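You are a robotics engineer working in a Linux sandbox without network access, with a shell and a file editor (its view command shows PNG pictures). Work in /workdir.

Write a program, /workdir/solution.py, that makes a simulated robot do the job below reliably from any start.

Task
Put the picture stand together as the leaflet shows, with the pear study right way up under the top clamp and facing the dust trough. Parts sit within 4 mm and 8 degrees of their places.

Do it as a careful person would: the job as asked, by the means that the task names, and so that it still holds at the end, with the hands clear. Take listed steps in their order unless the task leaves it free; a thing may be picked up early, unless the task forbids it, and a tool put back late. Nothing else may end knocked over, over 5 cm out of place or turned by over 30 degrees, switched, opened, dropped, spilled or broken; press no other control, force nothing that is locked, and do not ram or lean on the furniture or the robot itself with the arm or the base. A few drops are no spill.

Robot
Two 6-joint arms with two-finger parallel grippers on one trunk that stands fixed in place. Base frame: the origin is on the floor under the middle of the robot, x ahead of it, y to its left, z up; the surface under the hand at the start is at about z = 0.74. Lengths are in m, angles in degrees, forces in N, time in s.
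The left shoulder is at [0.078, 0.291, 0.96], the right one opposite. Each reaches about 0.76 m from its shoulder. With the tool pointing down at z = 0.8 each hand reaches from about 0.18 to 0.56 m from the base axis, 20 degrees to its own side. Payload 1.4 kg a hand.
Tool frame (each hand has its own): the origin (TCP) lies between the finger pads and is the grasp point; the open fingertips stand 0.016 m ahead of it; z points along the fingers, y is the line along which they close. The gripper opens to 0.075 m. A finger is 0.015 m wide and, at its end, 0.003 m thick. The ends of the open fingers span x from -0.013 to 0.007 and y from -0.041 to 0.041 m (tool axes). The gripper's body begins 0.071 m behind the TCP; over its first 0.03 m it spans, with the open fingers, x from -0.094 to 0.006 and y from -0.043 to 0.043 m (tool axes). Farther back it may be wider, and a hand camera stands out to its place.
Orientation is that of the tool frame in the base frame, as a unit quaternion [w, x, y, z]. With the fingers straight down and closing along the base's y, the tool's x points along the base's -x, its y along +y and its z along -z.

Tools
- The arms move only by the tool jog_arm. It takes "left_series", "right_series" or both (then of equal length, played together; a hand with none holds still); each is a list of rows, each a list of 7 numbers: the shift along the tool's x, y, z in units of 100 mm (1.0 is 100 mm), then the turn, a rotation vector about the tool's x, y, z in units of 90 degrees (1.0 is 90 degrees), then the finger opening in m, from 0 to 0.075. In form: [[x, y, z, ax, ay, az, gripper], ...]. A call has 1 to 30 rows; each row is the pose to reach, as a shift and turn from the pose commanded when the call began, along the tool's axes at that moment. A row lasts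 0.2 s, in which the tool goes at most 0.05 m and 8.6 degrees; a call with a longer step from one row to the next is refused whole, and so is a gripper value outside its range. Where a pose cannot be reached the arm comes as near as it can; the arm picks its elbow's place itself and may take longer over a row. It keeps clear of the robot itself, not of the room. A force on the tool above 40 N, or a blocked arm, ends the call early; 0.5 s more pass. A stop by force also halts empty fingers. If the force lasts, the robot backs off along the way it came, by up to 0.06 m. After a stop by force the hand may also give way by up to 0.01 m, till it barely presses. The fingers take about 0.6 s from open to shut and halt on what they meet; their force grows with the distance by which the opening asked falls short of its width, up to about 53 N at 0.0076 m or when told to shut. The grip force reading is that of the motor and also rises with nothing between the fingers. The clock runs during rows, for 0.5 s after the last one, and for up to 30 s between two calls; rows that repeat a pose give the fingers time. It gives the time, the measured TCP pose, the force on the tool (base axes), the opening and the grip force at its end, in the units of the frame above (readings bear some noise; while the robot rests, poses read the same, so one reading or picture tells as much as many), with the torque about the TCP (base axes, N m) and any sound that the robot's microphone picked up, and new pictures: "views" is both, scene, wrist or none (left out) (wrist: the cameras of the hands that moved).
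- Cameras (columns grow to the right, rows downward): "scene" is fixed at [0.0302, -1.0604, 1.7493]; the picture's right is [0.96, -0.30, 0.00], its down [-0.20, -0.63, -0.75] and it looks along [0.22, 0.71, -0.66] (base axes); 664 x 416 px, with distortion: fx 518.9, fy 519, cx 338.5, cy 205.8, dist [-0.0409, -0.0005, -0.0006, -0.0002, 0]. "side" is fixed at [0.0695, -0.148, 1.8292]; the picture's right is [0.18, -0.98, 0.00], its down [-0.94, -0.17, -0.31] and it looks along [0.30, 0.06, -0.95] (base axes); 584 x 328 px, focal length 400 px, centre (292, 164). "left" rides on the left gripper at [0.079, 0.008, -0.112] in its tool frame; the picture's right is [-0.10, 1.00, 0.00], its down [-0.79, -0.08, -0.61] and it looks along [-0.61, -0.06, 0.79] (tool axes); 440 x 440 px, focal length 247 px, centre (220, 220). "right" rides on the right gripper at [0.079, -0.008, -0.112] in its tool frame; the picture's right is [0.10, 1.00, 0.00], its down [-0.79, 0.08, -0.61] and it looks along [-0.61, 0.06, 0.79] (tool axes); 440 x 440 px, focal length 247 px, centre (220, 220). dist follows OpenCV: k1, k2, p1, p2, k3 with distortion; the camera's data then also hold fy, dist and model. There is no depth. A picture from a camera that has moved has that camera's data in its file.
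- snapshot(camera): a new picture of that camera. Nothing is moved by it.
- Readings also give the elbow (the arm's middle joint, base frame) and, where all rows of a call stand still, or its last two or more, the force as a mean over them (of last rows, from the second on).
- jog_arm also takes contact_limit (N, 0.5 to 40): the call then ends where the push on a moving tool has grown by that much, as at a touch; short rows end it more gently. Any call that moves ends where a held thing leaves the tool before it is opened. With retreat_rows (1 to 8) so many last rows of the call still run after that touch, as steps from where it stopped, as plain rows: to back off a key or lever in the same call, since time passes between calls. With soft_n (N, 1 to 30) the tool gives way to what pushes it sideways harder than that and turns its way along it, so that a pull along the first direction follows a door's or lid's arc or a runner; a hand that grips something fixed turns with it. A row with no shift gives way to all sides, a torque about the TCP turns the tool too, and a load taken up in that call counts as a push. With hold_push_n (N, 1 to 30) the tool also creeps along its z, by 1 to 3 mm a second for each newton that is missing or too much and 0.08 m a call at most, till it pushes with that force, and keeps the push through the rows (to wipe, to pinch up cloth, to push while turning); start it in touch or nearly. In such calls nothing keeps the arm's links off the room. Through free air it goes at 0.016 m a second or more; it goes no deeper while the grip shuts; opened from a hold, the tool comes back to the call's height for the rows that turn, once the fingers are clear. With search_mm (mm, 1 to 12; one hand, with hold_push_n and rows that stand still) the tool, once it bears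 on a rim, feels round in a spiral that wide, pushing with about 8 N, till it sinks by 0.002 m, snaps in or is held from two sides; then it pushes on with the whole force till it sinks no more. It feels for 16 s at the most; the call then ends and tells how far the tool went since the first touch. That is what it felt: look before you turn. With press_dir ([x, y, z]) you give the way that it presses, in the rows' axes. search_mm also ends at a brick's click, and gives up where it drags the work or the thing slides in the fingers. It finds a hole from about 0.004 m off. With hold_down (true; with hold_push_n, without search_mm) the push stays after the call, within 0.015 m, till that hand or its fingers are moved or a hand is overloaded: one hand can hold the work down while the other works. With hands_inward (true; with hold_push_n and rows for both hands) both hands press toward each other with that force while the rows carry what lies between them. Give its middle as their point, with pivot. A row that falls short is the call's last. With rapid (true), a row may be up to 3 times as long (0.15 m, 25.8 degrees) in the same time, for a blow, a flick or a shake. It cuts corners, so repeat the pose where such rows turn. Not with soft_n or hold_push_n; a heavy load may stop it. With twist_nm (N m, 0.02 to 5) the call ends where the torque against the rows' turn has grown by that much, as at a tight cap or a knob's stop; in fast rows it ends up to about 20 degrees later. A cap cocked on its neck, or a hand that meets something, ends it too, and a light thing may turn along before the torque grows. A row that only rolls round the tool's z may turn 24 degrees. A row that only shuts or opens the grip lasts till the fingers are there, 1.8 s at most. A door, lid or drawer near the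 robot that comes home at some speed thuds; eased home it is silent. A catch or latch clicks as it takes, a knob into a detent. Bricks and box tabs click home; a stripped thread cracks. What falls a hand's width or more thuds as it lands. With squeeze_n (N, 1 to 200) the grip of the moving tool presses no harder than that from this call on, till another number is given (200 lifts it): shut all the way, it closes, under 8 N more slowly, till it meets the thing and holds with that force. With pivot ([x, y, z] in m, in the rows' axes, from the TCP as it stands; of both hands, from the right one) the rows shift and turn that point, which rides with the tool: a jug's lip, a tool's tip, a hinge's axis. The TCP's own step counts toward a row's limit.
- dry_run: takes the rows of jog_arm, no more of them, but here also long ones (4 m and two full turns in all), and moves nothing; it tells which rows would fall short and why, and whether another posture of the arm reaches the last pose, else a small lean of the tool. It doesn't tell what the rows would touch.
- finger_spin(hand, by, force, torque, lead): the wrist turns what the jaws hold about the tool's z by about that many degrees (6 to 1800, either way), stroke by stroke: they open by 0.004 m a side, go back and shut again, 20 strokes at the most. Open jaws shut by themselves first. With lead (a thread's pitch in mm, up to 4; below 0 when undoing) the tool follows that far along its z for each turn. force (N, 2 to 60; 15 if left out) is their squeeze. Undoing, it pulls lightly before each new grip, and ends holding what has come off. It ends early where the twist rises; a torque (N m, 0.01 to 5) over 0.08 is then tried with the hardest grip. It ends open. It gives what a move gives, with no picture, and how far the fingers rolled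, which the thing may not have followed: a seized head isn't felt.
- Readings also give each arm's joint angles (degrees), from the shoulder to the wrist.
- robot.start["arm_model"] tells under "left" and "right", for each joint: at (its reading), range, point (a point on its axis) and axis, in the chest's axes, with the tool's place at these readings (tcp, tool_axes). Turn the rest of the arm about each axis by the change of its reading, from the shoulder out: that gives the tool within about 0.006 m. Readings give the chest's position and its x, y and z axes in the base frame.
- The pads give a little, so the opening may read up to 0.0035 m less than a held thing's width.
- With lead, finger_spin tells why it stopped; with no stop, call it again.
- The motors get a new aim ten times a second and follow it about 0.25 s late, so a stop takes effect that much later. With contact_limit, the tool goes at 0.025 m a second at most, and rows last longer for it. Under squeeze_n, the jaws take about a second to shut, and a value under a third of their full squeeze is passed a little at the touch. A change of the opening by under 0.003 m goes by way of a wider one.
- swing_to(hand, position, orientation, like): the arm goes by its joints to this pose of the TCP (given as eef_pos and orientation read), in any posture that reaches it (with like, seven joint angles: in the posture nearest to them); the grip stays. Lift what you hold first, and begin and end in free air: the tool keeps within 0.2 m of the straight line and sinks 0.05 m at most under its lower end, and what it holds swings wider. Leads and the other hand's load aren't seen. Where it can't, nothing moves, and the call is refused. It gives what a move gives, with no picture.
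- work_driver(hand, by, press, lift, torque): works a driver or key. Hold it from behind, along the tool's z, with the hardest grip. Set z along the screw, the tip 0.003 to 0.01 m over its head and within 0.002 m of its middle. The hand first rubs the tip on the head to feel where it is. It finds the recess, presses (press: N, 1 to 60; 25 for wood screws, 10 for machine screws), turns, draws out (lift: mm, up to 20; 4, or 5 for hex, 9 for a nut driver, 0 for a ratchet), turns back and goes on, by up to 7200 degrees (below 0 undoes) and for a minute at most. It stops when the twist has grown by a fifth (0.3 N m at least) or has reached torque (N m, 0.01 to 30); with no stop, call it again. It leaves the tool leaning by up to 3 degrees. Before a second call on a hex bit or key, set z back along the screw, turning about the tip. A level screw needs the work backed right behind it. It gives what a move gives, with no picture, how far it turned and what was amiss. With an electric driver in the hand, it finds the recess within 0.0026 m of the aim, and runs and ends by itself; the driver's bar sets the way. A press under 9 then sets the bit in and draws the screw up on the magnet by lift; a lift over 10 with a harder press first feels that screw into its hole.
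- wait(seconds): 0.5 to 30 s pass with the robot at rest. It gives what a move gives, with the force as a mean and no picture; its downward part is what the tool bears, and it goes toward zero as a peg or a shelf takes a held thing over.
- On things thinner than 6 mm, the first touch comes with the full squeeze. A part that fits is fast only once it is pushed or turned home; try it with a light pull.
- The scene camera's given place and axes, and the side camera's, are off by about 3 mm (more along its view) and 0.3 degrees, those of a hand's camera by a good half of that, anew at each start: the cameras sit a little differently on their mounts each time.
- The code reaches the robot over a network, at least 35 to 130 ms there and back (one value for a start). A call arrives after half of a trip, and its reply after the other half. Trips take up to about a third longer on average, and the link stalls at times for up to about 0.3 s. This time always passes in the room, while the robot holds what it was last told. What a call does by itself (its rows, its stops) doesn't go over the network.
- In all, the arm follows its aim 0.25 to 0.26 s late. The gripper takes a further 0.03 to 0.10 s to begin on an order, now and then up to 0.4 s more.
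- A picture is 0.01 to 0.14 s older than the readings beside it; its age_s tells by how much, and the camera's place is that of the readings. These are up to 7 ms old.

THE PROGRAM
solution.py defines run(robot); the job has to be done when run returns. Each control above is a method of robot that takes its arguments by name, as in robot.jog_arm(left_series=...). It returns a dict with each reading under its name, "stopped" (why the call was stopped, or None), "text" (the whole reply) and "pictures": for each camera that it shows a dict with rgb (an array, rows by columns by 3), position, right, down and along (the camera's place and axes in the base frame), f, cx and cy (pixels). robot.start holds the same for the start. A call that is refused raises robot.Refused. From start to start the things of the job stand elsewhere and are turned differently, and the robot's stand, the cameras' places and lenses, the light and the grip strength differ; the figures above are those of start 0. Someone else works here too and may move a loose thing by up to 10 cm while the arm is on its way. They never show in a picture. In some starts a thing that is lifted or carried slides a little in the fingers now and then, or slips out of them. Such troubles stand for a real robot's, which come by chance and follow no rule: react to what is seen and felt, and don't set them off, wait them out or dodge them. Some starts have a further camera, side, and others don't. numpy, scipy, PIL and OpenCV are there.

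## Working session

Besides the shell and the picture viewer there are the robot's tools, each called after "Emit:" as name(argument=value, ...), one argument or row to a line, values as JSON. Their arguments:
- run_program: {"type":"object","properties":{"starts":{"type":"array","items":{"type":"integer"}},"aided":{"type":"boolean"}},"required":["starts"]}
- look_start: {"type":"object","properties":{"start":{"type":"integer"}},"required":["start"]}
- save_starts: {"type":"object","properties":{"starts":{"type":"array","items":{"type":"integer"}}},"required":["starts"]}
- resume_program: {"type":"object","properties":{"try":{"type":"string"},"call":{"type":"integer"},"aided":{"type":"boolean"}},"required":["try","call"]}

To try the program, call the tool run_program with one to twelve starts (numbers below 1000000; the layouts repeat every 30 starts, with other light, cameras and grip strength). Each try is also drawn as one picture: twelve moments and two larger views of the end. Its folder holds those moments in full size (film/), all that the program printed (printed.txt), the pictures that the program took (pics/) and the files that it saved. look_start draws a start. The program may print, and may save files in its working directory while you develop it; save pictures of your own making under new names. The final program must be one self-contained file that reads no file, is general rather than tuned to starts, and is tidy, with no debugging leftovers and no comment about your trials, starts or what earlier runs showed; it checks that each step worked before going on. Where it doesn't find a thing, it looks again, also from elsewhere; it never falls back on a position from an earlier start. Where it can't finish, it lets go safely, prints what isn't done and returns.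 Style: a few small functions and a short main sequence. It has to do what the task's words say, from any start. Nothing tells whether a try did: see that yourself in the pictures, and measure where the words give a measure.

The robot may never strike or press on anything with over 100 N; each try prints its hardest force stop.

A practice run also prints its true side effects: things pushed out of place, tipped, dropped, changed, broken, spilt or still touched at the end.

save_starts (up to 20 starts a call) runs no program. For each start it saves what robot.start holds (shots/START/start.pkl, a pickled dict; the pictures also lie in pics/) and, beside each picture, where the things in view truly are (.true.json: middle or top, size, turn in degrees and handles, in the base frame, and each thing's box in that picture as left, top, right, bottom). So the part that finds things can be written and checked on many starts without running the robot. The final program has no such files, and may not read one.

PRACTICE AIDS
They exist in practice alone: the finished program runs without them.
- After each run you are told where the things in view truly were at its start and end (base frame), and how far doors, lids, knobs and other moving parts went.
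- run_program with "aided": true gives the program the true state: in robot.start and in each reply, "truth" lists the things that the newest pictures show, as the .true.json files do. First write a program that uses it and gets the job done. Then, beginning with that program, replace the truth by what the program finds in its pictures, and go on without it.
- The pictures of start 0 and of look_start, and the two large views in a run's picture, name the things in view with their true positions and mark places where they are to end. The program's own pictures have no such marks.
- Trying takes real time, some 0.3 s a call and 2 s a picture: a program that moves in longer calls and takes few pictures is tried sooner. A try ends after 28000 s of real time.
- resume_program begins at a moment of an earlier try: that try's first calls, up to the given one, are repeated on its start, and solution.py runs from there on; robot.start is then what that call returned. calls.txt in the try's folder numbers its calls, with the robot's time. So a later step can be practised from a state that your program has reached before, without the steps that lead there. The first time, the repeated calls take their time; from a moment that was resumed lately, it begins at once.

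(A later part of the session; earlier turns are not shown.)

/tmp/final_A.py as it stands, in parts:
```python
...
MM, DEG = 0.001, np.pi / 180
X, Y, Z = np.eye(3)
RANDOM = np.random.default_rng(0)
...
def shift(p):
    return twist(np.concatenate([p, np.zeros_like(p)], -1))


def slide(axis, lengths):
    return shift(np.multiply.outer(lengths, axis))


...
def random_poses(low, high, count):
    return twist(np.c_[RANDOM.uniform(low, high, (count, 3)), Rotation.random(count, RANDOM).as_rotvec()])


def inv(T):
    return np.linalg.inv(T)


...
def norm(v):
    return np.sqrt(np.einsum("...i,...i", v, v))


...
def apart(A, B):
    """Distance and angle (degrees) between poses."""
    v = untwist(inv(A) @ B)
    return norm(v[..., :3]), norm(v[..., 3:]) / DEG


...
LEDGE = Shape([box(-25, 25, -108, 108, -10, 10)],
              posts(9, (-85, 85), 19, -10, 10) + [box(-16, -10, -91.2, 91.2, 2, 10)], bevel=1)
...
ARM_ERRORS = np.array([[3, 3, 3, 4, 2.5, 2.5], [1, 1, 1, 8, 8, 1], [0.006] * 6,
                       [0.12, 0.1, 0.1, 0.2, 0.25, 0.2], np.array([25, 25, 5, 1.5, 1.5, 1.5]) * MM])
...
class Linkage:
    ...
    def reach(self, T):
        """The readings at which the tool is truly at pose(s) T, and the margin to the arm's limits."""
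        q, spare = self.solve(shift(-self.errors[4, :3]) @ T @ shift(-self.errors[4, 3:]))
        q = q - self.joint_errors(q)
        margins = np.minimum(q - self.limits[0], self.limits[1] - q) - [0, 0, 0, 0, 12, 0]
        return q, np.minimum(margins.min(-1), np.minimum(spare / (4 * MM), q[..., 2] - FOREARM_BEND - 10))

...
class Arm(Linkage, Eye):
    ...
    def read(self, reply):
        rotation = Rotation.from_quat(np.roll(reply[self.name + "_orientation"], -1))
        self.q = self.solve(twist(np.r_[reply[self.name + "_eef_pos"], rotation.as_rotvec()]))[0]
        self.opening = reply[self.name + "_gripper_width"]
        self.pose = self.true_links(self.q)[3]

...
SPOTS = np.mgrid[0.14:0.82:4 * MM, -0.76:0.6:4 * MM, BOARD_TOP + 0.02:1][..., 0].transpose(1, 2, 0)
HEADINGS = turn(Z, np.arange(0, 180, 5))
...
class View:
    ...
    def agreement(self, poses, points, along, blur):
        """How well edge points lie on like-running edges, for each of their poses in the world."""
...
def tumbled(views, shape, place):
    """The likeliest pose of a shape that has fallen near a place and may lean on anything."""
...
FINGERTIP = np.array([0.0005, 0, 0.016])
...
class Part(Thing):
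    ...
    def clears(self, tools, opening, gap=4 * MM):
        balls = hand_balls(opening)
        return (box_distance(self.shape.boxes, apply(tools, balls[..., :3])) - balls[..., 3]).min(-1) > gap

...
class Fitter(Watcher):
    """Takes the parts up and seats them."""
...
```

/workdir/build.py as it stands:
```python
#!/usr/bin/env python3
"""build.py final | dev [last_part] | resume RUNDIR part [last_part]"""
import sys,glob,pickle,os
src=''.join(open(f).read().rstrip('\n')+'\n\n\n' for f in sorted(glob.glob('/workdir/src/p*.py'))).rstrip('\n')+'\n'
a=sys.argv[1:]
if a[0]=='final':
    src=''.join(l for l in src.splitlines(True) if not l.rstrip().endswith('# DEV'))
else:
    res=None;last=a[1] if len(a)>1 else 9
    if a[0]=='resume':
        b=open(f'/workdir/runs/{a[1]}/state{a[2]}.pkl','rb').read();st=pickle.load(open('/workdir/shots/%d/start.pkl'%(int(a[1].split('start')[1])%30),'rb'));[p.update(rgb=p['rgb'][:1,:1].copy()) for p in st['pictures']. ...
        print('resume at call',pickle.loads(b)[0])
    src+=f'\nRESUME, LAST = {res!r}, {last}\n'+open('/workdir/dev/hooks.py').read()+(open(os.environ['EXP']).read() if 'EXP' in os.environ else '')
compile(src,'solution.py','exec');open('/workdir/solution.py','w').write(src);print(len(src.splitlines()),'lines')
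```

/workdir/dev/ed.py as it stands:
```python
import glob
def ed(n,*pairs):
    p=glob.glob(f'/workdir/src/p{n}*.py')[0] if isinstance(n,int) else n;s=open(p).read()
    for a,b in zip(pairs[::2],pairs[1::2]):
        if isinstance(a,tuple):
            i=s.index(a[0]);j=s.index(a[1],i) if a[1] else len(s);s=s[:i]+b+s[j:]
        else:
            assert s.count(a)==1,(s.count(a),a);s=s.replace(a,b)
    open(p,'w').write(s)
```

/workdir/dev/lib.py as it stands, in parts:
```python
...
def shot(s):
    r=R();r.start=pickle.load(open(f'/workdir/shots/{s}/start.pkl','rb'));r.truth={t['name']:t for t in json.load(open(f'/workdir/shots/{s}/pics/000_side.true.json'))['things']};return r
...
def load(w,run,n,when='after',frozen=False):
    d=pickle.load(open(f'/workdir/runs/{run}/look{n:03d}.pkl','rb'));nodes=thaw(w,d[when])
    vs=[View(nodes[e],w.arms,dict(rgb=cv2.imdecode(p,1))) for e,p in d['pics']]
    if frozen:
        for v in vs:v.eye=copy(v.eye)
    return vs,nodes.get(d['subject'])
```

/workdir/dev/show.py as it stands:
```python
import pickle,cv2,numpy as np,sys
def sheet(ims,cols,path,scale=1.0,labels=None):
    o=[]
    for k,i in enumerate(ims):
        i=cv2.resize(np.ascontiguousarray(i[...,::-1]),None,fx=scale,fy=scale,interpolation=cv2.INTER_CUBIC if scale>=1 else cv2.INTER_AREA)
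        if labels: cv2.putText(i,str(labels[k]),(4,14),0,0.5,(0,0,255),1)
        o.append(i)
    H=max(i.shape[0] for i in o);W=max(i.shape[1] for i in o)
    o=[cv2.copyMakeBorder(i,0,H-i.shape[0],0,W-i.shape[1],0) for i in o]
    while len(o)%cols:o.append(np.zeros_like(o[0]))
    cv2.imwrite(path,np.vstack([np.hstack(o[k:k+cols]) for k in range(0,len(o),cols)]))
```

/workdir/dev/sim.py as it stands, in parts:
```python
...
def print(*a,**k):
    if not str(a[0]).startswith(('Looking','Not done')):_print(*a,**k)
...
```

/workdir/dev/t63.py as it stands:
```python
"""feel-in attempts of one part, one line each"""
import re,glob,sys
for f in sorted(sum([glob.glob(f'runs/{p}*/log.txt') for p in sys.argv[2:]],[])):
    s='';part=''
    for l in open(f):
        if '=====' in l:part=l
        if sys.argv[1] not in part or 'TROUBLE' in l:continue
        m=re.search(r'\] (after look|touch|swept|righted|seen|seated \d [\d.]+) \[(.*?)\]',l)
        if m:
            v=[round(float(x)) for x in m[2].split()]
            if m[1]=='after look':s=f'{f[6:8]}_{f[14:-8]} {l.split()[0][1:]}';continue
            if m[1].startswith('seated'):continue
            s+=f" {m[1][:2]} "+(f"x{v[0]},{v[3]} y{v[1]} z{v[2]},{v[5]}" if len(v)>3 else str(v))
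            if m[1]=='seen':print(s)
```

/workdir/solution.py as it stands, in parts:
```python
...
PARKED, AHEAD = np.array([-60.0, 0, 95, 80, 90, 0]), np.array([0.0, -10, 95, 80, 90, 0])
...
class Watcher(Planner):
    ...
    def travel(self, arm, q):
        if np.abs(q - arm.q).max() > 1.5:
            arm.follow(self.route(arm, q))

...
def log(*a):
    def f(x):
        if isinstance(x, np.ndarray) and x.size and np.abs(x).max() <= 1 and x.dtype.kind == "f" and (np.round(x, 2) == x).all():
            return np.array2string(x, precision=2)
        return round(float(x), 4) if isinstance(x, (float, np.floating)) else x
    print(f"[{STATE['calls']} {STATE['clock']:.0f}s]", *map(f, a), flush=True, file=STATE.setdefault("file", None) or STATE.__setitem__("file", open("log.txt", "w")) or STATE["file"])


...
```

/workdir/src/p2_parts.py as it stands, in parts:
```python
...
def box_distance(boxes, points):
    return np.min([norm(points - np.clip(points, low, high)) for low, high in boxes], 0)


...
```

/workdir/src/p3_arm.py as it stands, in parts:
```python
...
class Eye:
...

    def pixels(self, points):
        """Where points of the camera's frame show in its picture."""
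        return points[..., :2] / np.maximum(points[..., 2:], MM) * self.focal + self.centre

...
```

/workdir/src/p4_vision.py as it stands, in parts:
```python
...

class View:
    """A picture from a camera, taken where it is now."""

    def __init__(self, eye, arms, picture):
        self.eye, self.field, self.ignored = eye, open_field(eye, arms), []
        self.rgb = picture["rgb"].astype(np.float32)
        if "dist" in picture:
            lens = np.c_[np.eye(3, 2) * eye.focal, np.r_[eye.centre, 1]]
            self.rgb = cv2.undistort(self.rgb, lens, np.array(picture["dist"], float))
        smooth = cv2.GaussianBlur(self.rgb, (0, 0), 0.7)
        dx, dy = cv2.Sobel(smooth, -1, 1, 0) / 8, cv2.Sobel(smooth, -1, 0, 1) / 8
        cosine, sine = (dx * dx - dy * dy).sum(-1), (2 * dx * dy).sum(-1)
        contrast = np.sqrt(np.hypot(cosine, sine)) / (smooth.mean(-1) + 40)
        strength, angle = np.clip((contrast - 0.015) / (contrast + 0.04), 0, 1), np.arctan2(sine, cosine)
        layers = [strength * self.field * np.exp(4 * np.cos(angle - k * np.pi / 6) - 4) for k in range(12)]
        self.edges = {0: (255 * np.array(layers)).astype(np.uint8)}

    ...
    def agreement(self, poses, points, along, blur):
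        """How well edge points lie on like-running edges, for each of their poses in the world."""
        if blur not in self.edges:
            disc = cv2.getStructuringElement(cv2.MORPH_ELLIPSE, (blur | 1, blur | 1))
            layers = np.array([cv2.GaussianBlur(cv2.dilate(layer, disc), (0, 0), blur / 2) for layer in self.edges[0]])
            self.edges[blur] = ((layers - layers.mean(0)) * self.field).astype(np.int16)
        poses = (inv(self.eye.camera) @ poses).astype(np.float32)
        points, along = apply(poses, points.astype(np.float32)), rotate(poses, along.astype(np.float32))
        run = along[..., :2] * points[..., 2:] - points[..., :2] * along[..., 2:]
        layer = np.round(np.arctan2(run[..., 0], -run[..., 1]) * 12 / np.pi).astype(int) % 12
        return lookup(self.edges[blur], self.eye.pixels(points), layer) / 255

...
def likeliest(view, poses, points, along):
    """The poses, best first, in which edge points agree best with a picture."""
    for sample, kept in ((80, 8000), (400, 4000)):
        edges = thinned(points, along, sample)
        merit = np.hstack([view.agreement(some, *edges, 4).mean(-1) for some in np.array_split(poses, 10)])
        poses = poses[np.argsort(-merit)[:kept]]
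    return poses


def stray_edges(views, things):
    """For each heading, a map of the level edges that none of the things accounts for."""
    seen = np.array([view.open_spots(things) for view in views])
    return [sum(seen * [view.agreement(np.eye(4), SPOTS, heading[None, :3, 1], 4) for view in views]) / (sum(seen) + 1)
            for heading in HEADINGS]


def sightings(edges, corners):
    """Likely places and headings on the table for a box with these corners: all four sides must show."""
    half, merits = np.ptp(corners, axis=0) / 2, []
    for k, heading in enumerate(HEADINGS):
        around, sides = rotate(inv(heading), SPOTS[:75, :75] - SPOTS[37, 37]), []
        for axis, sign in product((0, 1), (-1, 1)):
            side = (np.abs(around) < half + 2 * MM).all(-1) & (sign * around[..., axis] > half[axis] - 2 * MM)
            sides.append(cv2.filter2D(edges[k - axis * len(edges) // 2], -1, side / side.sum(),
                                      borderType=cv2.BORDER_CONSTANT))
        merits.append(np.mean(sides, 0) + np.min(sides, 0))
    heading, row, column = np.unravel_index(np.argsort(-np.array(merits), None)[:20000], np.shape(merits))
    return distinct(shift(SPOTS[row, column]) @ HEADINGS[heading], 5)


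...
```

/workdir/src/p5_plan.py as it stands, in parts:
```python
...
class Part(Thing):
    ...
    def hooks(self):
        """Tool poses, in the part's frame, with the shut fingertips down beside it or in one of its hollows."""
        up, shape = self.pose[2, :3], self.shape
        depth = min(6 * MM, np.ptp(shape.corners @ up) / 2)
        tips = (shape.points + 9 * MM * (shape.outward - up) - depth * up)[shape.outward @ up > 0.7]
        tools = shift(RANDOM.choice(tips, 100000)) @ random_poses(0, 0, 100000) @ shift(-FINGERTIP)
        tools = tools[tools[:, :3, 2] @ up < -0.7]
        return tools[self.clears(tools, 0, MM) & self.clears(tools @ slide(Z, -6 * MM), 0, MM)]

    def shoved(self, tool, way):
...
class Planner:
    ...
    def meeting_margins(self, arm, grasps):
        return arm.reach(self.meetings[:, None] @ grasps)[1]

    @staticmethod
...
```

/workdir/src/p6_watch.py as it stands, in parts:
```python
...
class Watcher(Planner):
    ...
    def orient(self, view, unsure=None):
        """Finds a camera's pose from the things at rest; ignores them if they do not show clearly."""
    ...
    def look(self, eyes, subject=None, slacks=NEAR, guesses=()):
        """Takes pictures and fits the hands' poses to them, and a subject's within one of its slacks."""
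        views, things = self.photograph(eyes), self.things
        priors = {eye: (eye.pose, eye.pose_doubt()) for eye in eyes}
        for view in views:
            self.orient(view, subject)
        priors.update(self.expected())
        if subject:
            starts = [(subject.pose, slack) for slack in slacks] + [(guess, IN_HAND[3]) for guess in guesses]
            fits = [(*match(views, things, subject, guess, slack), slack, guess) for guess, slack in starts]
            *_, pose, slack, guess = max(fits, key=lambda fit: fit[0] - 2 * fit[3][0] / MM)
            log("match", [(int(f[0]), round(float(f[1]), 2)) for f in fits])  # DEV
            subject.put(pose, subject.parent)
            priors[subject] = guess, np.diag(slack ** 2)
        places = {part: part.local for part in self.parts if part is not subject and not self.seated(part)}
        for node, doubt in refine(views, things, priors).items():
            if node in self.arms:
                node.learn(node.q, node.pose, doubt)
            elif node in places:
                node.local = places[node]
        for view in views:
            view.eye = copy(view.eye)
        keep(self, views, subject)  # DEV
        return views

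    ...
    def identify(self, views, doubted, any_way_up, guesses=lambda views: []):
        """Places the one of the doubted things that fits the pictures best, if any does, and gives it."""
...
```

```bash
cd /workdir && cat > /tmp/e.py <<'E'
import sys;sys.path.insert(0,'/workdir/dev')
from ed import ed
ed(6,'''        with suppress(Trouble):
            self.travel(empty[0], PARKED)
''','''        for arm in empty[:-1]:
            with suppress(Trouble):
                self.travel(arm, PARKED)
''')
ed(7,"    except (Trouble, robot.Refused) as trouble:\n","    except Exception as trouble:  # whatever it is, the hands must let go and get clear\n")
E
python3 /tmp/e.py; ./build.py final; python3 dev/lint.py; grep -c "log(\|DEV" solution.py; grep -n "#" solution.py | grep -v -- "-----" | cut -c1-130; grep -n "open(\|import \|truth" solution.py | cut -c1-80; cp solution.py /tmp/final_B.py; cp -r src /tmp/src_B; tail -14 solution.py
```

```text
1674 lines
long refine 25
long send 23
0
171:# Sizes in mm. In each shape x runs from the stand's front to its back and z is up.
234:PEDESTAL = Thing("pedestal", Shape([box(-300, 168, -450, 450, 795, 853)]), at=0 * Z)  # as the cameras see it
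241:# Degrees by which a moving joint trails its aim: in any case, and per m of the hand's lever.
243:STIFFNESS = np.array([80, 80, 80, 10, 10, 10]) * DEG  # N m per degree
245:# Standard deviations of what lies between readings and truth. Per joint: offset, sag under the
246:# hand's weight, gain and play; last the shifts of the shoulder and of the camera.
250:          (-0.04, -0.052, 0.02), (-0.06, -0.092, 0.0245)]  # sections: z, x of the back edge, thickness
610:        change = light ** 0.7 * norm(colours[:, 2:] - colours[:, :-2])  # light bleeds over into the dark
1192:FAINT, SEEN, SURE = 0.35, 0.43, 0.5  # shares of a thing's edges that the pictures bear out
1672:    except Exception as trouble:  # whatever it is, the hands must let go and get clear
8:from contextlib import suppress
9:from copy import copy
10:from itertools import product
11:from operator import itemgetter
13:import cv2
14:import numpy as np
15:from scipy.linalg import block_diag
16:from scipy.optimize import linprog
17:from scipy.spatial.distance import cdist
18:from scipy.spatial.transform import Rotation
245:# Standard deviations of what lies between readings and truth. Per joint: of
        with suppress(Trouble):
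            self.park()


def run(robot):
    fitter = Fitter(robot)
    try:
        fitter.survey()
        for part in fitter.parts:
            fitter.fit(part)
        fitter.inspect()
    except Exception as trouble:  # whatever it is, the hands must let go and get clear
        print(f"Giving up: {trouble}.")
    fitter.finish()
```

Emit:
run_program(
  starts=[130,131,132,133,134,135,136,137,138,139,140,141],
)

```text
start 130: the program ran to its end; ended at 1167 s after 690 calls; force stops 0; side effects: none; picture: runs/042_start130/film.png
truly, at the start (base frame, m): square upright middle [0.518, 0.06, 0.864], turned -90.0 degrees; square upright middle [0.518, -0.03, 0.864], turned -90.0 degrees; grooved ledge middle [0.295, -0.049, 0.767], turned -85.0 degrees; small pear study middle [0.493, -0.515, 0.819], turned -90.0 degrees; top clamp middle [0.413, 0.01, 0.768], turned -90.0 degrees; dust trough middle [0.372, -0.568, 0.761], turned -113.0 degrees; picture stand work board middle [0.413, -0.25, 0.76], turned -90.0 degrees; stand foot middle [0.433, -0.25, 0.779], turned -90.0 degrees
truly, at the end (base frame, m): square upright middle [0.463, -0.165, 0.882], turned -90.0 degrees; square upright middle [0.463, -0.335, 0.882], turned -90.0 degrees; grooved ledge middle [0.453, -0.249, 0.818], turned -90.0 degrees; small pear study middle [0.44, -0.249, 0.883], turned -90.0 degrees; top clamp middle [0.454, -0.249, 0.949], turned -90.0 degrees; dust trough middle [0.395, -0.25, 0.776], turned -90.0 degrees; picture stand work board middle [0.413, -0.25, 0.76], turned -90.0 degrees; stand foot middle [0.433, -0.25, 0.779], turned -90.0 degrees
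Looking again: the left arm may not go there.

start 131: the program did not end by itself; ended at 62 s after 36 calls; force stops 0; side effects: none; picture: runs/042_start131/film.png
truly, at the start (base frame, m): square upright middle [0.518, 0.11, 0.864], turned -90.0 degrees; square upright middle [0.518, 0.02, 0.864], turned -90.0 degrees; grooved ledge middle [0.322, 0.101, 0.766], turned 82.0 degrees; small pear study middle [0.493, -0.465, 0.819], turned -90.0 degrees; top clamp middle [0.443, 0.102, 0.766], turned 81.0 degrees; dust trough middle [0.346, -0.445, 0.761], turned -25.0 degrees; stand foot middle [0.433, -0.2, 0.779], turned -90.0 degrees; picture stand work board middle [0.413, -0.2, 0.76], turned -90.0 degrees
truly, at the end (base frame, m): square upright middle [0.518, 0.11, 0.864], turned -90.0 degrees; square upright middle [0.518, 0.02, 0.864], turned -90.0 degrees; grooved ledge middle [0.322, 0.101, 0.766], turned 82.0 degrees; small pear study middle [0.493, -0.465, 0.819], turned -90.0 degrees; top clamp middle [0.443, 0.102, 0.766], turned 81.0 degrees; dust trough middle [0.346, -0.445, 0.761], turned -25.0 degrees; stand foot middle [0.433, -0.2, 0.779], turned -90.0 degrees; picture stand work board middle [0.413, -0.2, 0.76], turned -90.0 degrees; leaflet middle [0.701, -0.189, 0.873], turned -89.0 degrees

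start 132: the program ran to its end; ended at 1026 s after 661 calls; force stops 0; side effects: none; picture: runs/042_start132/film.png
truly, at the start (base frame, m): square upright middle [0.518, 0.21, 0.864], turned -90.0 degrees; square upright middle [0.518, 0.12, 0.864], turned -90.0 degrees; grooved ledge middle [0.349, 0.189, 0.767], turned -91.0 degrees; small pear study middle [0.493, -0.365, 0.819], turned -90.0 degrees; top clamp middle [0.413, 0.16, 0.768], turned -90.0 degrees; dust trough middle [0.309, -0.358, 0.761], turned -172.0 degrees; picture stand work board middle [0.413, -0.1, 0.76], turned -90.0 degrees; stand foot middle [0.433, -0.1, 0.779], turned -90.0 degrees
truly, at the end (base frame, m): square upright middle [0.464, -0.014, 0.882], turned -90.0 degrees; square upright middle [0.464, -0.184, 0.882], turned -90.0 degrees; grooved ledge middle [0.454, -0.099, 0.818], turned -90.0 degrees; small pear study middle [0.441, -0.098, 0.883], turned -90.0 degrees; top clamp middle [0.455, -0.099, 0.949], turned -90.0 degrees; dust trough middle [0.394, -0.099, 0.776], turned -90.0 degrees
Looking again: the dust trough is not where it should be.

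start 133: the program ran to its end; ended at 1108 s after 681 calls; force stops 0; side effects: none; picture: runs/042_start133/film.png
truly, at the start (base frame, m): square upright middle [0.568, 0.11, 0.864], turned -90.0 degrees; square upright middle [0.568, 0.02, 0.864], turned -90.0 degrees; grooved ledge middle [0.348, 0.1, 0.766], turned 103.0 degrees; small pear study middle [0.543, -0.465, 0.819], turned -90.0 degrees; top clamp middle [0.463, 0.06, 0.768], turned -90.0 degrees; dust trough middle [0.298, -0.411, 0.758], turned -97.0 degrees; stand foot middle [0.483, -0.2, 0.779], turned -90.0 degrees; picture stand work board middle [0.463, -0.2, 0.76], turned -90.0 degrees
truly, at the end (base frame, m): square upright middle [0.513, -0.113, 0.882], turned -90.0 degrees; square upright middle [0.513, -0.283, 0.882], turned -90.0 degrees; grooved ledge middle [0.503, -0.199, 0.818], turned -90.0 degrees; small pear study middle [0.491, -0.198, 0.883], turned -90.0 degrees; top clamp middle [0.504, -0.197, 0.949], turned -90.0 degrees; dust trough middle [0.445, -0.198, 0.776], turned 90.0 degrees

start 134: the program did not end by itself; ended at 63 s after 36 calls; force stops 0; side effects: none; picture: runs/042_start134/film.png
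truly, at the start (base frame, m): square upright middle [0.518, 0.16, 0.864], turned -90.0 degrees; square upright middle [0.518, 0.07, 0.864], turned -90.0 degrees; grooved ledge middle [0.313, 0.11, 0.768], turned -90.0 degrees; small pear study middle [0.493, -0.415, 0.819], turned -90.0 degrees; top clamp middle [0.413, 0.11, 0.768], turned -90.0 degrees; dust trough middle [0.281, -0.268, 0.761], turned -93.0 degrees; stand foot middle [0.433, -0.15, 0.779], turned -90.0 degrees; picture stand work board middle [0.413, -0.15, 0.76], turned -90.0 degrees
truly, at the end (base frame, m): square upright middle [0.518, 0.16, 0.864], turned -90.0 degrees; square upright middle [0.518, 0.07, 0.864], turned -90.0 degrees; grooved ledge middle [0.313, 0.11, 0.768], turned -90.0 degrees; small pear study middle [0.493, -0.415, 0.819], turned -90.0 degrees; top clamp middle [0.413, 0.11, 0.768], turned -90.0 degrees; dust trough middle [0.281, -0.268, 0.761], turned -93.0 degrees; picture stand work board middle [0.413, -0.15, 0.76], turned -90.0 degrees; stand foot middle [0.433, -0.15, 0.779], turned -90.0 degrees

start 135: the program ran to its end; ended at 1164 s after 755 calls; force stops 0; side effects: none; picture: runs/042_start135/film.png
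truly, at the start (base frame, m): square upright middle [0.568, 0.06, 0.864], turned -90.0 degrees; square upright middle [0.568, -0.03, 0.864], turned -90.0 degrees; grooved ledge middle [0.363, 0.01, 0.768], turned -90.0 degrees; small pear study middle [0.543, -0.515, 0.819], turned -90.0 degrees; top clamp middle [0.463, 0.01, 0.768], turned -90.0 degrees; dust trough middle [0.385, -0.484, 0.761], turned -46.0 degrees; stand foot middle [0.483, -0.25, 0.779], turned -90.0 degrees; picture stand work board middle [0.463, -0.25, 0.76], turned -90.0 degrees
truly, at the end (base frame, m): square upright middle [0.514, -0.164, 0.882], turned -90.0 degrees; square upright middle [0.514, -0.334, 0.882], turned -90.0 degrees; grooved ledge middle [0.503, -0.249, 0.818], turned -90.0 degrees; small pear study middle [0.491, -0.248, 0.883], turned -90.0 degrees; top clamp middle [0.505, -0.249, 0.949], turned -90.0 degrees; dust trough middle [0.444, -0.25, 0.776], turned 90.0 degrees
Looking again: the right arm may not go there.
Looking again: the fingers missed the top clamp.

start 136: the program ran to its end; ended at 958 s after 608 calls; force stops 0; side effects: none; picture: runs/042_start136/film.png
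truly, at the start (base frame, m): square upright middle [0.518, 0.26, 0.864], turned -90.0 degrees; square upright middle [0.518, 0.17, 0.864], turned -90.0 degrees; grooved ledge middle [0.258, -0.029, 0.759], turned -82.0 degrees; small pear study middle [0.493, -0.315, 0.819], turned -90.0 degrees; top clamp middle [0.413, 0.21, 0.768], turned -90.0 degrees; dust trough middle [0.306, -0.33, 0.761], turned 74.0 degrees; stand foot middle [0.433, -0.05, 0.779], turned -90.0 degrees; picture stand work board middle [0.413, -0.05, 0.76], turned -90.0 degrees
truly, at the end (base frame, m): square upright middle [0.463, 0.036, 0.882], turned -90.0 degrees; square upright middle [0.464, -0.134, 0.882], turned -90.0 degrees; grooved ledge middle [0.454, -0.049, 0.818], turned -90.0 degrees; small pear study middle [0.441, -0.049, 0.883], turned -90.0 degrees; top clamp middle [0.455, -0.047, 0.949], turned -90.0 degrees; dust trough middle [0.396, -0.05, 0.776], turned 90.0 degrees

start 137: the program ran to its end; ended at 1367 s after 845 calls; force stops 0; side effects: none; picture: runs/042_start137/film.png
truly, at the start (base frame, m): square upright middle [0.568, 0.21, 0.864], turned -90.0 degrees; square upright middle [0.568, 0.12, 0.864], turned -90.0 degrees; grooved ledge middle [0.334, 0.118, 0.766], turned -69.0 degrees; small pear study middle [0.543, -0.365, 0.819], turned -90.0 degrees; top clamp middle [0.463, 0.16, 0.768], turned -90.0 degrees; dust trough middle [0.401, -0.442, 0.761], turned 147.0 degrees; picture stand work board middle [0.463, -0.1, 0.76], turned -90.0 degrees; stand foot middle [0.483, -0.1, 0.779], turned -90.0 degrees
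truly, at the end (base frame, m): square upright middle [0.513, -0.015, 0.882], turned -90.0 degrees; square upright middle [0.513, -0.185, 0.882], turned -90.0 degrees; grooved ledge middle [0.503, -0.1, 0.818], turned -90.0 degrees; small pear study middle [0.49, -0.099, 0.883], turned -90.0 degrees; top clamp middle [0.503, -0.099, 0.949], turned -90.0 degrees; dust trough middle [0.445, -0.1, 0.776], turned 90.0 degrees
Looking again: stopped in row 8 (right hand): the held thing left the tool; the commanded pose is now the measured one.
Looking again: the dust trough is not where it should be.

start 138: the program ran to its end; ended at 1352 s after 819 calls; force stops 0; side effects: none; picture: runs/042_start138/film.png
truly, at the start (base frame, m): square upright middle [0.518, 0.16, 0.864], turned -90.0 degrees; square upright middle [0.518, 0.07, 0.864], turned -90.0 degrees; grooved ledge middle [0.279, 0.025, 0.767], turned 96.0 degrees; small pear study middle [0.493, -0.415, 0.819], turned -90.0 degrees; top clamp middle [0.413, 0.11, 0.768], turned -90.0 degrees; dust trough middle [0.313, -0.34, 0.761], turned -88.0 degrees; stand foot middle [0.433, -0.15, 0.779], turned -90.0 degrees; picture stand work board middle [0.413, -0.15, 0.76], turned -90.0 degrees
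truly, at the end (base frame, m): square upright middle [0.463, -0.065, 0.882], turned -90.0 degrees; square upright middle [0.463, -0.235, 0.882], turned -90.0 degrees; grooved ledge middle [0.454, -0.15, 0.818], turned -90.0 degrees; small pear study middle [0.441, -0.151, 0.883], turned -90.0 degrees; top clamp middle [0.454, -0.15, 0.949], turned -90.0 degrees; dust trough middle [0.395, -0.151, 0.776], turned 90.0 degrees
Looking again: stopped in row 8 (right hand): the held thing left the tool; the commanded pose is now the measured one.
Looking again: the right arm may not go there.

start 139: the program ran to its end; ended at 1065 s after 663 calls; force stops 0; side effects: none; picture: runs/042_start139/film.png
truly, at the start (base frame, m): square upright middle [0.518, 0.11, 0.864], turned -90.0 degrees; square upright middle [0.518, 0.02, 0.864], turned -90.0 degrees; grooved ledge middle [0.285, 0.1, 0.766], turned 87.0 degrees; small pear study middle [0.493, -0.465, 0.819], turned -90.0 degrees; top clamp middle [0.413, 0.06, 0.768], turned -90.0 degrees; dust trough middle [0.317, -0.536, 0.761], turned -30.0 degrees; picture stand work board middle [0.413, -0.2, 0.76], turned -90.0 degrees; stand foot middle [0.433, -0.2, 0.779], turned -90.0 degrees
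truly, at the end (base frame, m): square upright middle [0.463, -0.114, 0.882], turned -90.0 degrees; square upright middle [0.463, -0.284, 0.882], turned -90.0 degrees; grooved ledge middle [0.453, -0.199, 0.818], turned -90.0 degrees; small pear study middle [0.44, -0.198, 0.883], turned -90.0 degrees; top clamp middle [0.454, -0.198, 0.949], turned -90.0 degrees; dust trough middle [0.395, -0.199, 0.776], turned 90.0 degrees
Looking again: the pear study does not go in.

start 140: the program ran to its end; ended at 1283 s after 741 calls; force stops 0; side effects: none; picture: runs/042_start140/film.png
truly, at the start (base frame, m): square upright middle [0.568, 0.11, 0.864], turned -90.0 degrees; square upright middle [0.568, 0.02, 0.864], turned -90.0 degrees; grooved ledge middle [0.382, 0.171, 0.765], turned 83.0 degrees; small pear study middle [0.543, -0.465, 0.819], turned -90.0 degrees; top clamp middle [0.463, 0.06, 0.768], turned -90.0 degrees; dust trough middle [0.352, -0.378, 0.761], turned -87.0 degrees; stand foot middle [0.483, -0.2, 0.779], turned -90.0 degrees; picture stand work board middle [0.463, -0.2, 0.76], turned -90.0 degrees
truly, at the end (base frame, m): square upright middle [0.513, -0.113, 0.882], turned -90.0 degrees; square upright middle [0.513, -0.283, 0.882], turned -90.0 degrees; grooved ledge middle [0.503, -0.199, 0.818], turned -90.0 degrees; small pear study middle [0.49, -0.2, 0.883], turned -90.0 degrees; top clamp middle [0.504, -0.197, 0.949], turned -90.0 degrees; dust trough middle [0.445, -0.199, 0.776], turned 90.0 degrees
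Looking again: stopped in row 8 (left hand): the held thing left the tool; the commanded pose is now the measured one.

start 141: the program ran to its end; ended at 948 s after 575 calls; force stops 0; side effects: none; picture: runs/042_start141/film.png
truly, at the start (base frame, m): square upright middle [0.518, 0.06, 0.864], turned -90.0 degrees; square upright middle [0.518, -0.03, 0.864], turned -90.0 degrees; grooved ledge middle [0.245, -0.101, 0.756], turned 90.0 degrees; small pear study middle [0.493, -0.515, 0.819], turned -90.0 degrees; top clamp middle [0.413, 0.01, 0.768], turned -90.0 degrees; dust trough middle [0.293, -0.576, 0.761], turned -114.0 degrees; picture stand work board middle [0.413, -0.25, 0.76], turned -90.0 degrees; stand foot middle [0.433, -0.25, 0.779], turned -90.0 degrees
truly, at the end (base frame, m): square upright middle [0.463, -0.164, 0.882], turned -90.0 degrees; square upright middle [0.463, -0.334, 0.882], turned -90.0 degrees; grooved ledge middle [0.453, -0.249, 0.818], turned -90.0 degrees; small pear study middle [0.44, -0.248, 0.883], turned -90.0 degrees; top clamp middle [0.454, -0.248, 0.949], turned -90.0 degrees; dust trough middle [0.394, -0.249, 0.776], turned 90.0 degrees; picture stand work board middle [0.413, -0.25, 0.76], turned -90.0 degrees; stand foot middle [0.433, -0.25, 0.779], turned -90.0 degrees
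```

```bash
cd /workdir && cat > /tmp/e.py <<'E'
import sys;sys.path.insert(0,'/workdir/dev')
from ed import ed
ed(1,"from itertools import product\n","from functools import reduce\nfrom itertools import product\n")
ed(2,"    return np.min([norm(points - np.clip(points, low, high)) for low, high in boxes], 0)\n",
"    return reduce(np.minimum, (norm(points - np.clip(points, low, high)) for low, high in boxes))\n")
ed(4,('        smooth = cv2.GaussianBlur(self.rgb','    def pixels'),'''        self.edges = {0: edge_layers(self.rgb) * self.field}

''',
'''class View:''','''def edge_layers(rgb):
    """The strength of a picture's edges, from 0 to 127, in each of twelve directions."""
    smooth = cv2.GaussianBlur(rgb, (0, 0), 0.7)
    dx, dy = cv2.Sobel(smooth, -1, 1, 0) / 8, cv2.Sobel(smooth, -1, 0, 1) / 8
    cosine, sine = (dx * dx - dy * dy).sum(-1), (2 * dx * dy).sum(-1)
    contrast = np.sqrt(np.hypot(cosine, sine)) / (smooth.mean(-1) + 40)
    strength, angle = 127 * np.clip((contrast - 0.015) / (contrast + 0.04), 0, 1), np.arctan2(sine, cosine)
    return np.array([np.uint8(strength * np.exp(4 * np.cos(angle - k * np.pi / 6) - 4) + 0.5) for k in range(12)])


def blurred(layers, blur):
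    """Edge layers spread over some pixels, less what all directions have in common."""
    disc = cv2.getStructuringElement(cv2.MORPH_ELLIPSE, (blur | 1, blur | 1))
    layers = np.int8([cv2.GaussianBlur(cv2.dilate(layer, disc), (0, 0), blur / 2) for layer in layers])
    return layers - np.int8(layers.mean(0) + 0.5)


class View:''',
('            disc = cv2.getStructuringElement(cv2.MORPH_ELLIPSE, (blur | 1, blur | 1))\n            layers','        poses = (inv(self'),'''            self.edges[blur] = blurred(self.edges[0], blur) * self.field
''',
"layer) / 255","layer) / 127",
('    return [sum(seen *','def sightings'),'''    return [np.float32(sum(seen * [view.agreement(np.eye(4), SPOTS, along, 4) for view in views]) / (sum(seen) + 1))
            for along in HEADINGS[:, None, :3, 1]]


''',
'''    heading, row, column = np.unravel_index(np.argsort(-np.array(merits), None)[:20000], np.shape(merits))
''','''    merits = np.array(merits)
    best = np.flatnonzero(merits >= np.percentile(merits, 99))
    heading, row, column = np.unravel_index(best[np.argsort(-merits.flat[best])], merits.shape)
''',
"np.array_split(poses, 10)","np.array_split(poses, 40)")
ed(5,"        return arm.reach(self.meetings[:, None] @ grasps)[1]\n",
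"        return np.vstack([arm.reach(some[:, None] @ grasps)[1] for some in np.split(self.meetings, 10)])\n",
('        tools = shift(RANDOM.choice(tips, 100000))','        return tools[self.clears'),'''        turns = random_poses(0, 0, 100000)
        turns = turns[turns[:, :3, 2] @ up < -0.7]
        tools = shift(RANDOM.choice(tips, len(turns))) @ turns @ shift(-FINGERTIP)
''',
"        return tools[self.clears(tools, 0, MM) & self.clears(tools @ slide(Z, -6 * MM), 0, MM)]\n",
'''        return np.vstack([some[self.clears(some, 0, MM) & self.clears(some @ slide(Z, -6 * MM), 0, MM)]
                          for some in np.array_split(tools, 10)])
''')
ed(6,"            view.eye = copy(view.eye)\n","            view.eye, view.edges = copy(view.eye), {0: view.edges[0]}\n")
ed('/workdir/dev/t88.py',"for v in V:peak('orient',lambda:[v.agreement(np.eye(4),SPOTS[0],Y[None],b) for b in (14,10,8,6,4,2)[3*(v in V[1::2]):]]) ","""V[0].eye.doubt=np.diag(ARM_ERRORS.ravel()**2);peak('orient',lambda:W.orient(V[0]))
peak('tumbled',lambda:tumbled(V,LEDGE,np.array([.26,.18,.75])))
for v in V:v.edges={0:v.edges[0]}""")
E
python3 /tmp/e.py; ./py dev/t88.py
```

```text
base 119
views peak 44 now 25 rss 152 0.1s
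board [0.2  0.27 0.37 0.23 0.75 0.48 0.75 0.52 0.56 0.34 0.54 0.42] [ 416.14 -145.01  749.99    0.     -0.      0.1 ]
board peak 46 now 28 rss 159 2.1s
orient peak 67 now 41 rss 154 0.3s
tumbled peak 97 now 87 rss 212 0.5s
identify ledge [('', 202, 0.78), 128] [259.61 183.97 757.89   0.07 -18.57   1.67]
identify peak 123 now 25 rss 209 11.2s
identify top clamp [('', 172, 0.85), 99] [415.92 115.18 768.6   -0.31   0.54   0.03]
identify peak 121 now 25 rss 246 8.1s
identify dust trough [('', 107, 0.72), 65] [ 309.44 -451.92  759.83   -1.33    2.46   36.26]
identify peak 112 now 25 rss 246 4.8s
pick peak 35 now 25 rss 246 4.7s
pick peak 33 now 25 rss 246 0.4s
vantage peak 29 now 25 rss 246 0.2s
route peak 27 now 25 rss 246 0.0s
hooks peak 42 now 25 rss 246 1.0s
handover peak 55 now 25 rss 246 2.1s
handover peak 58 now 25 rss 246 1.1s
max 246
```

```bash
cd /workdir && cat > dev/t89.py <<'E'
exec(open('/workdir/dev/lib.py').read())
def log(*a):
    if a[0]=='identify':o.append('%s %d/%.2f'%(a[1][-5:],a[2][1],a[2][0][2]))
for r in sorted(glob.glob(f'runs/{sys.argv[1]}_*')):
    run=r[5:];s=shot(int(run[9:])%30);W=Fitter(s);o=[]
    V=sum([load(W,run,n,frozen=True)[0] for n in range(1,6)],[]);D=[W.parts[k] for k in(2,3,5)]
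    while D and (f:=W.identify(V,D,False)):D.remove(f)
    got={p.name:p.pose for p in W.parts if p.local is not None};load(W,run,6)
    print(run[9:],*o,[(int(d*1000),int(a)) for k in(2,3,5) for d,a in [apart(got.get(W.parts[k].name,np.eye(4)),W.parts[k].pose)]],flush=True)
E
(./py dev/t89.py 038 > /tmp/a 2>&1 & ./py dev/t89.py 041 > /tmp/b 2>&1; wait; cat /tmp/a /tmp/b | cut -c1-140); ./py dev/t63.py study 041 | cut -c4-; ls runs/042_start139/pics | grep scene.png | tr '\n' ' ';  ls runs/042_start135/pics | grep scene.png | tr '\n' ' '
```

```text
110 rough 177/0.68 ledge 157/0.75 clamp 53/0.71 [(2, 13), (0, 179), (13, 0)]
111 ledge 128/0.75 clamp 129/0.82 rough 116/0.72 [(0, 0), (1, 0), (0, 0)]
113 rough 142/0.77 ledge 150/0.77 clamp 74/0.80 [(0, 0), (0, 0), (0, 0)]
115 clamp 131/0.85 rough 93/0.69 ledge 124/0.74 [(0, 0), (0, 179), (0, 0)]
117 rough 91/0.73 clamp 89/0.81 ledge 103/0.70 [(1, 5), (0, 0), (0, 0)]
118 clamp 104/0.88 rough 106/0.73 ledge 81/0.67 [(0, 3), (1, 2), (0, 0)]
119 clamp 96/0.77 rough 74/0.69 ledge 116/0.74 [(0, 0), (1, 0), (0, 0)]
61 rough 113/0.69 ledge 113/0.76 clamp 69/0.79 [(0, 0), (1, 2), (7, 2)]
115 ledge 102/0.67 clamp 140/0.84 rough 96/0.70 [(1, 3), (8, 179), (0, 0)]
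119 clamp 91/0.81 rough 81/0.68 ledge 80/0.75 [(99, 179), (0, 179), (99, 2)]
120 ledge 115/0.76 clamp 96/0.83 rough 59/0.71 [(0, 0), (1, 179), (0, 0)]
122 rough 167/0.78 clamp 111/0.87 ledge 95/0.76 [(0, 0), (0, 0), (0, 0)]
126 ledge 178/0.80 rough 93/0.69 clamp 93/0.85 [(0, 0), (0, 0), (0, 0)]
61 rough 107/0.71 ledge 111/0.77 clamp 92/0.88 [(0, 0), (0, 179), (0, 0)]
115 490 to x1,1 y-9 z7,-1 sw x-4,-4 y5 z1,-7 ri x-3,-5 y3 z-9,-9 se x-1,-1 y4 z-11,-8
119 608 to x0,0 y-9 z10,2 sw x-6,-9 y11 z5,0 ri x-6,-11 y6 z-1,1 se x-6,-10 y6 z0,2
119 634 to x-2,-1 y-9 z10,2 sw x-4,-7 y13 z4,0 ri x-2,-4 y8 z-3,0 se x-1,-4 y9 z-2,1
119 656 to x0,0 y-8 z6,-1 sw x-2,-4 y4 z2,-5 ri x-1,-3 y1 z-8,-9 se x0,-1 y2 z-8,-8
120 537 to x0,0 y-9 z6,-2 sw x-3,-3 y4 z1,-7 ri x-2,-3 y2 z-10,-10 se x-1,-1 y2 z-10,-10
122 480 to x0,0 y-8 z5,-3 sw x-3,-2 y6 z0,-6 ri x-3,-4 y3 z-10,-9 se x-1,-1 y2 z-10,-9
126 556 to x-1,-1 y-8 z4,-3 sw x-1,-2 y4 z0,-8 ri x-1,-1 y2 z-9,-9 se x0,0 y1 z-9,-10
61 435 to x0,0 y-9 z5,-4 sw x-3,-3 y5 z3,-5 ri x-2,-4 y2 z-9,-9 se x0,-1 y2 z-9,-9
000_scene.png 002_scene.png 040_scene.png 565_scene.png 000_scene.png 002_scene.png 039_scene.png 415_scene.png 673_scene.png 
```

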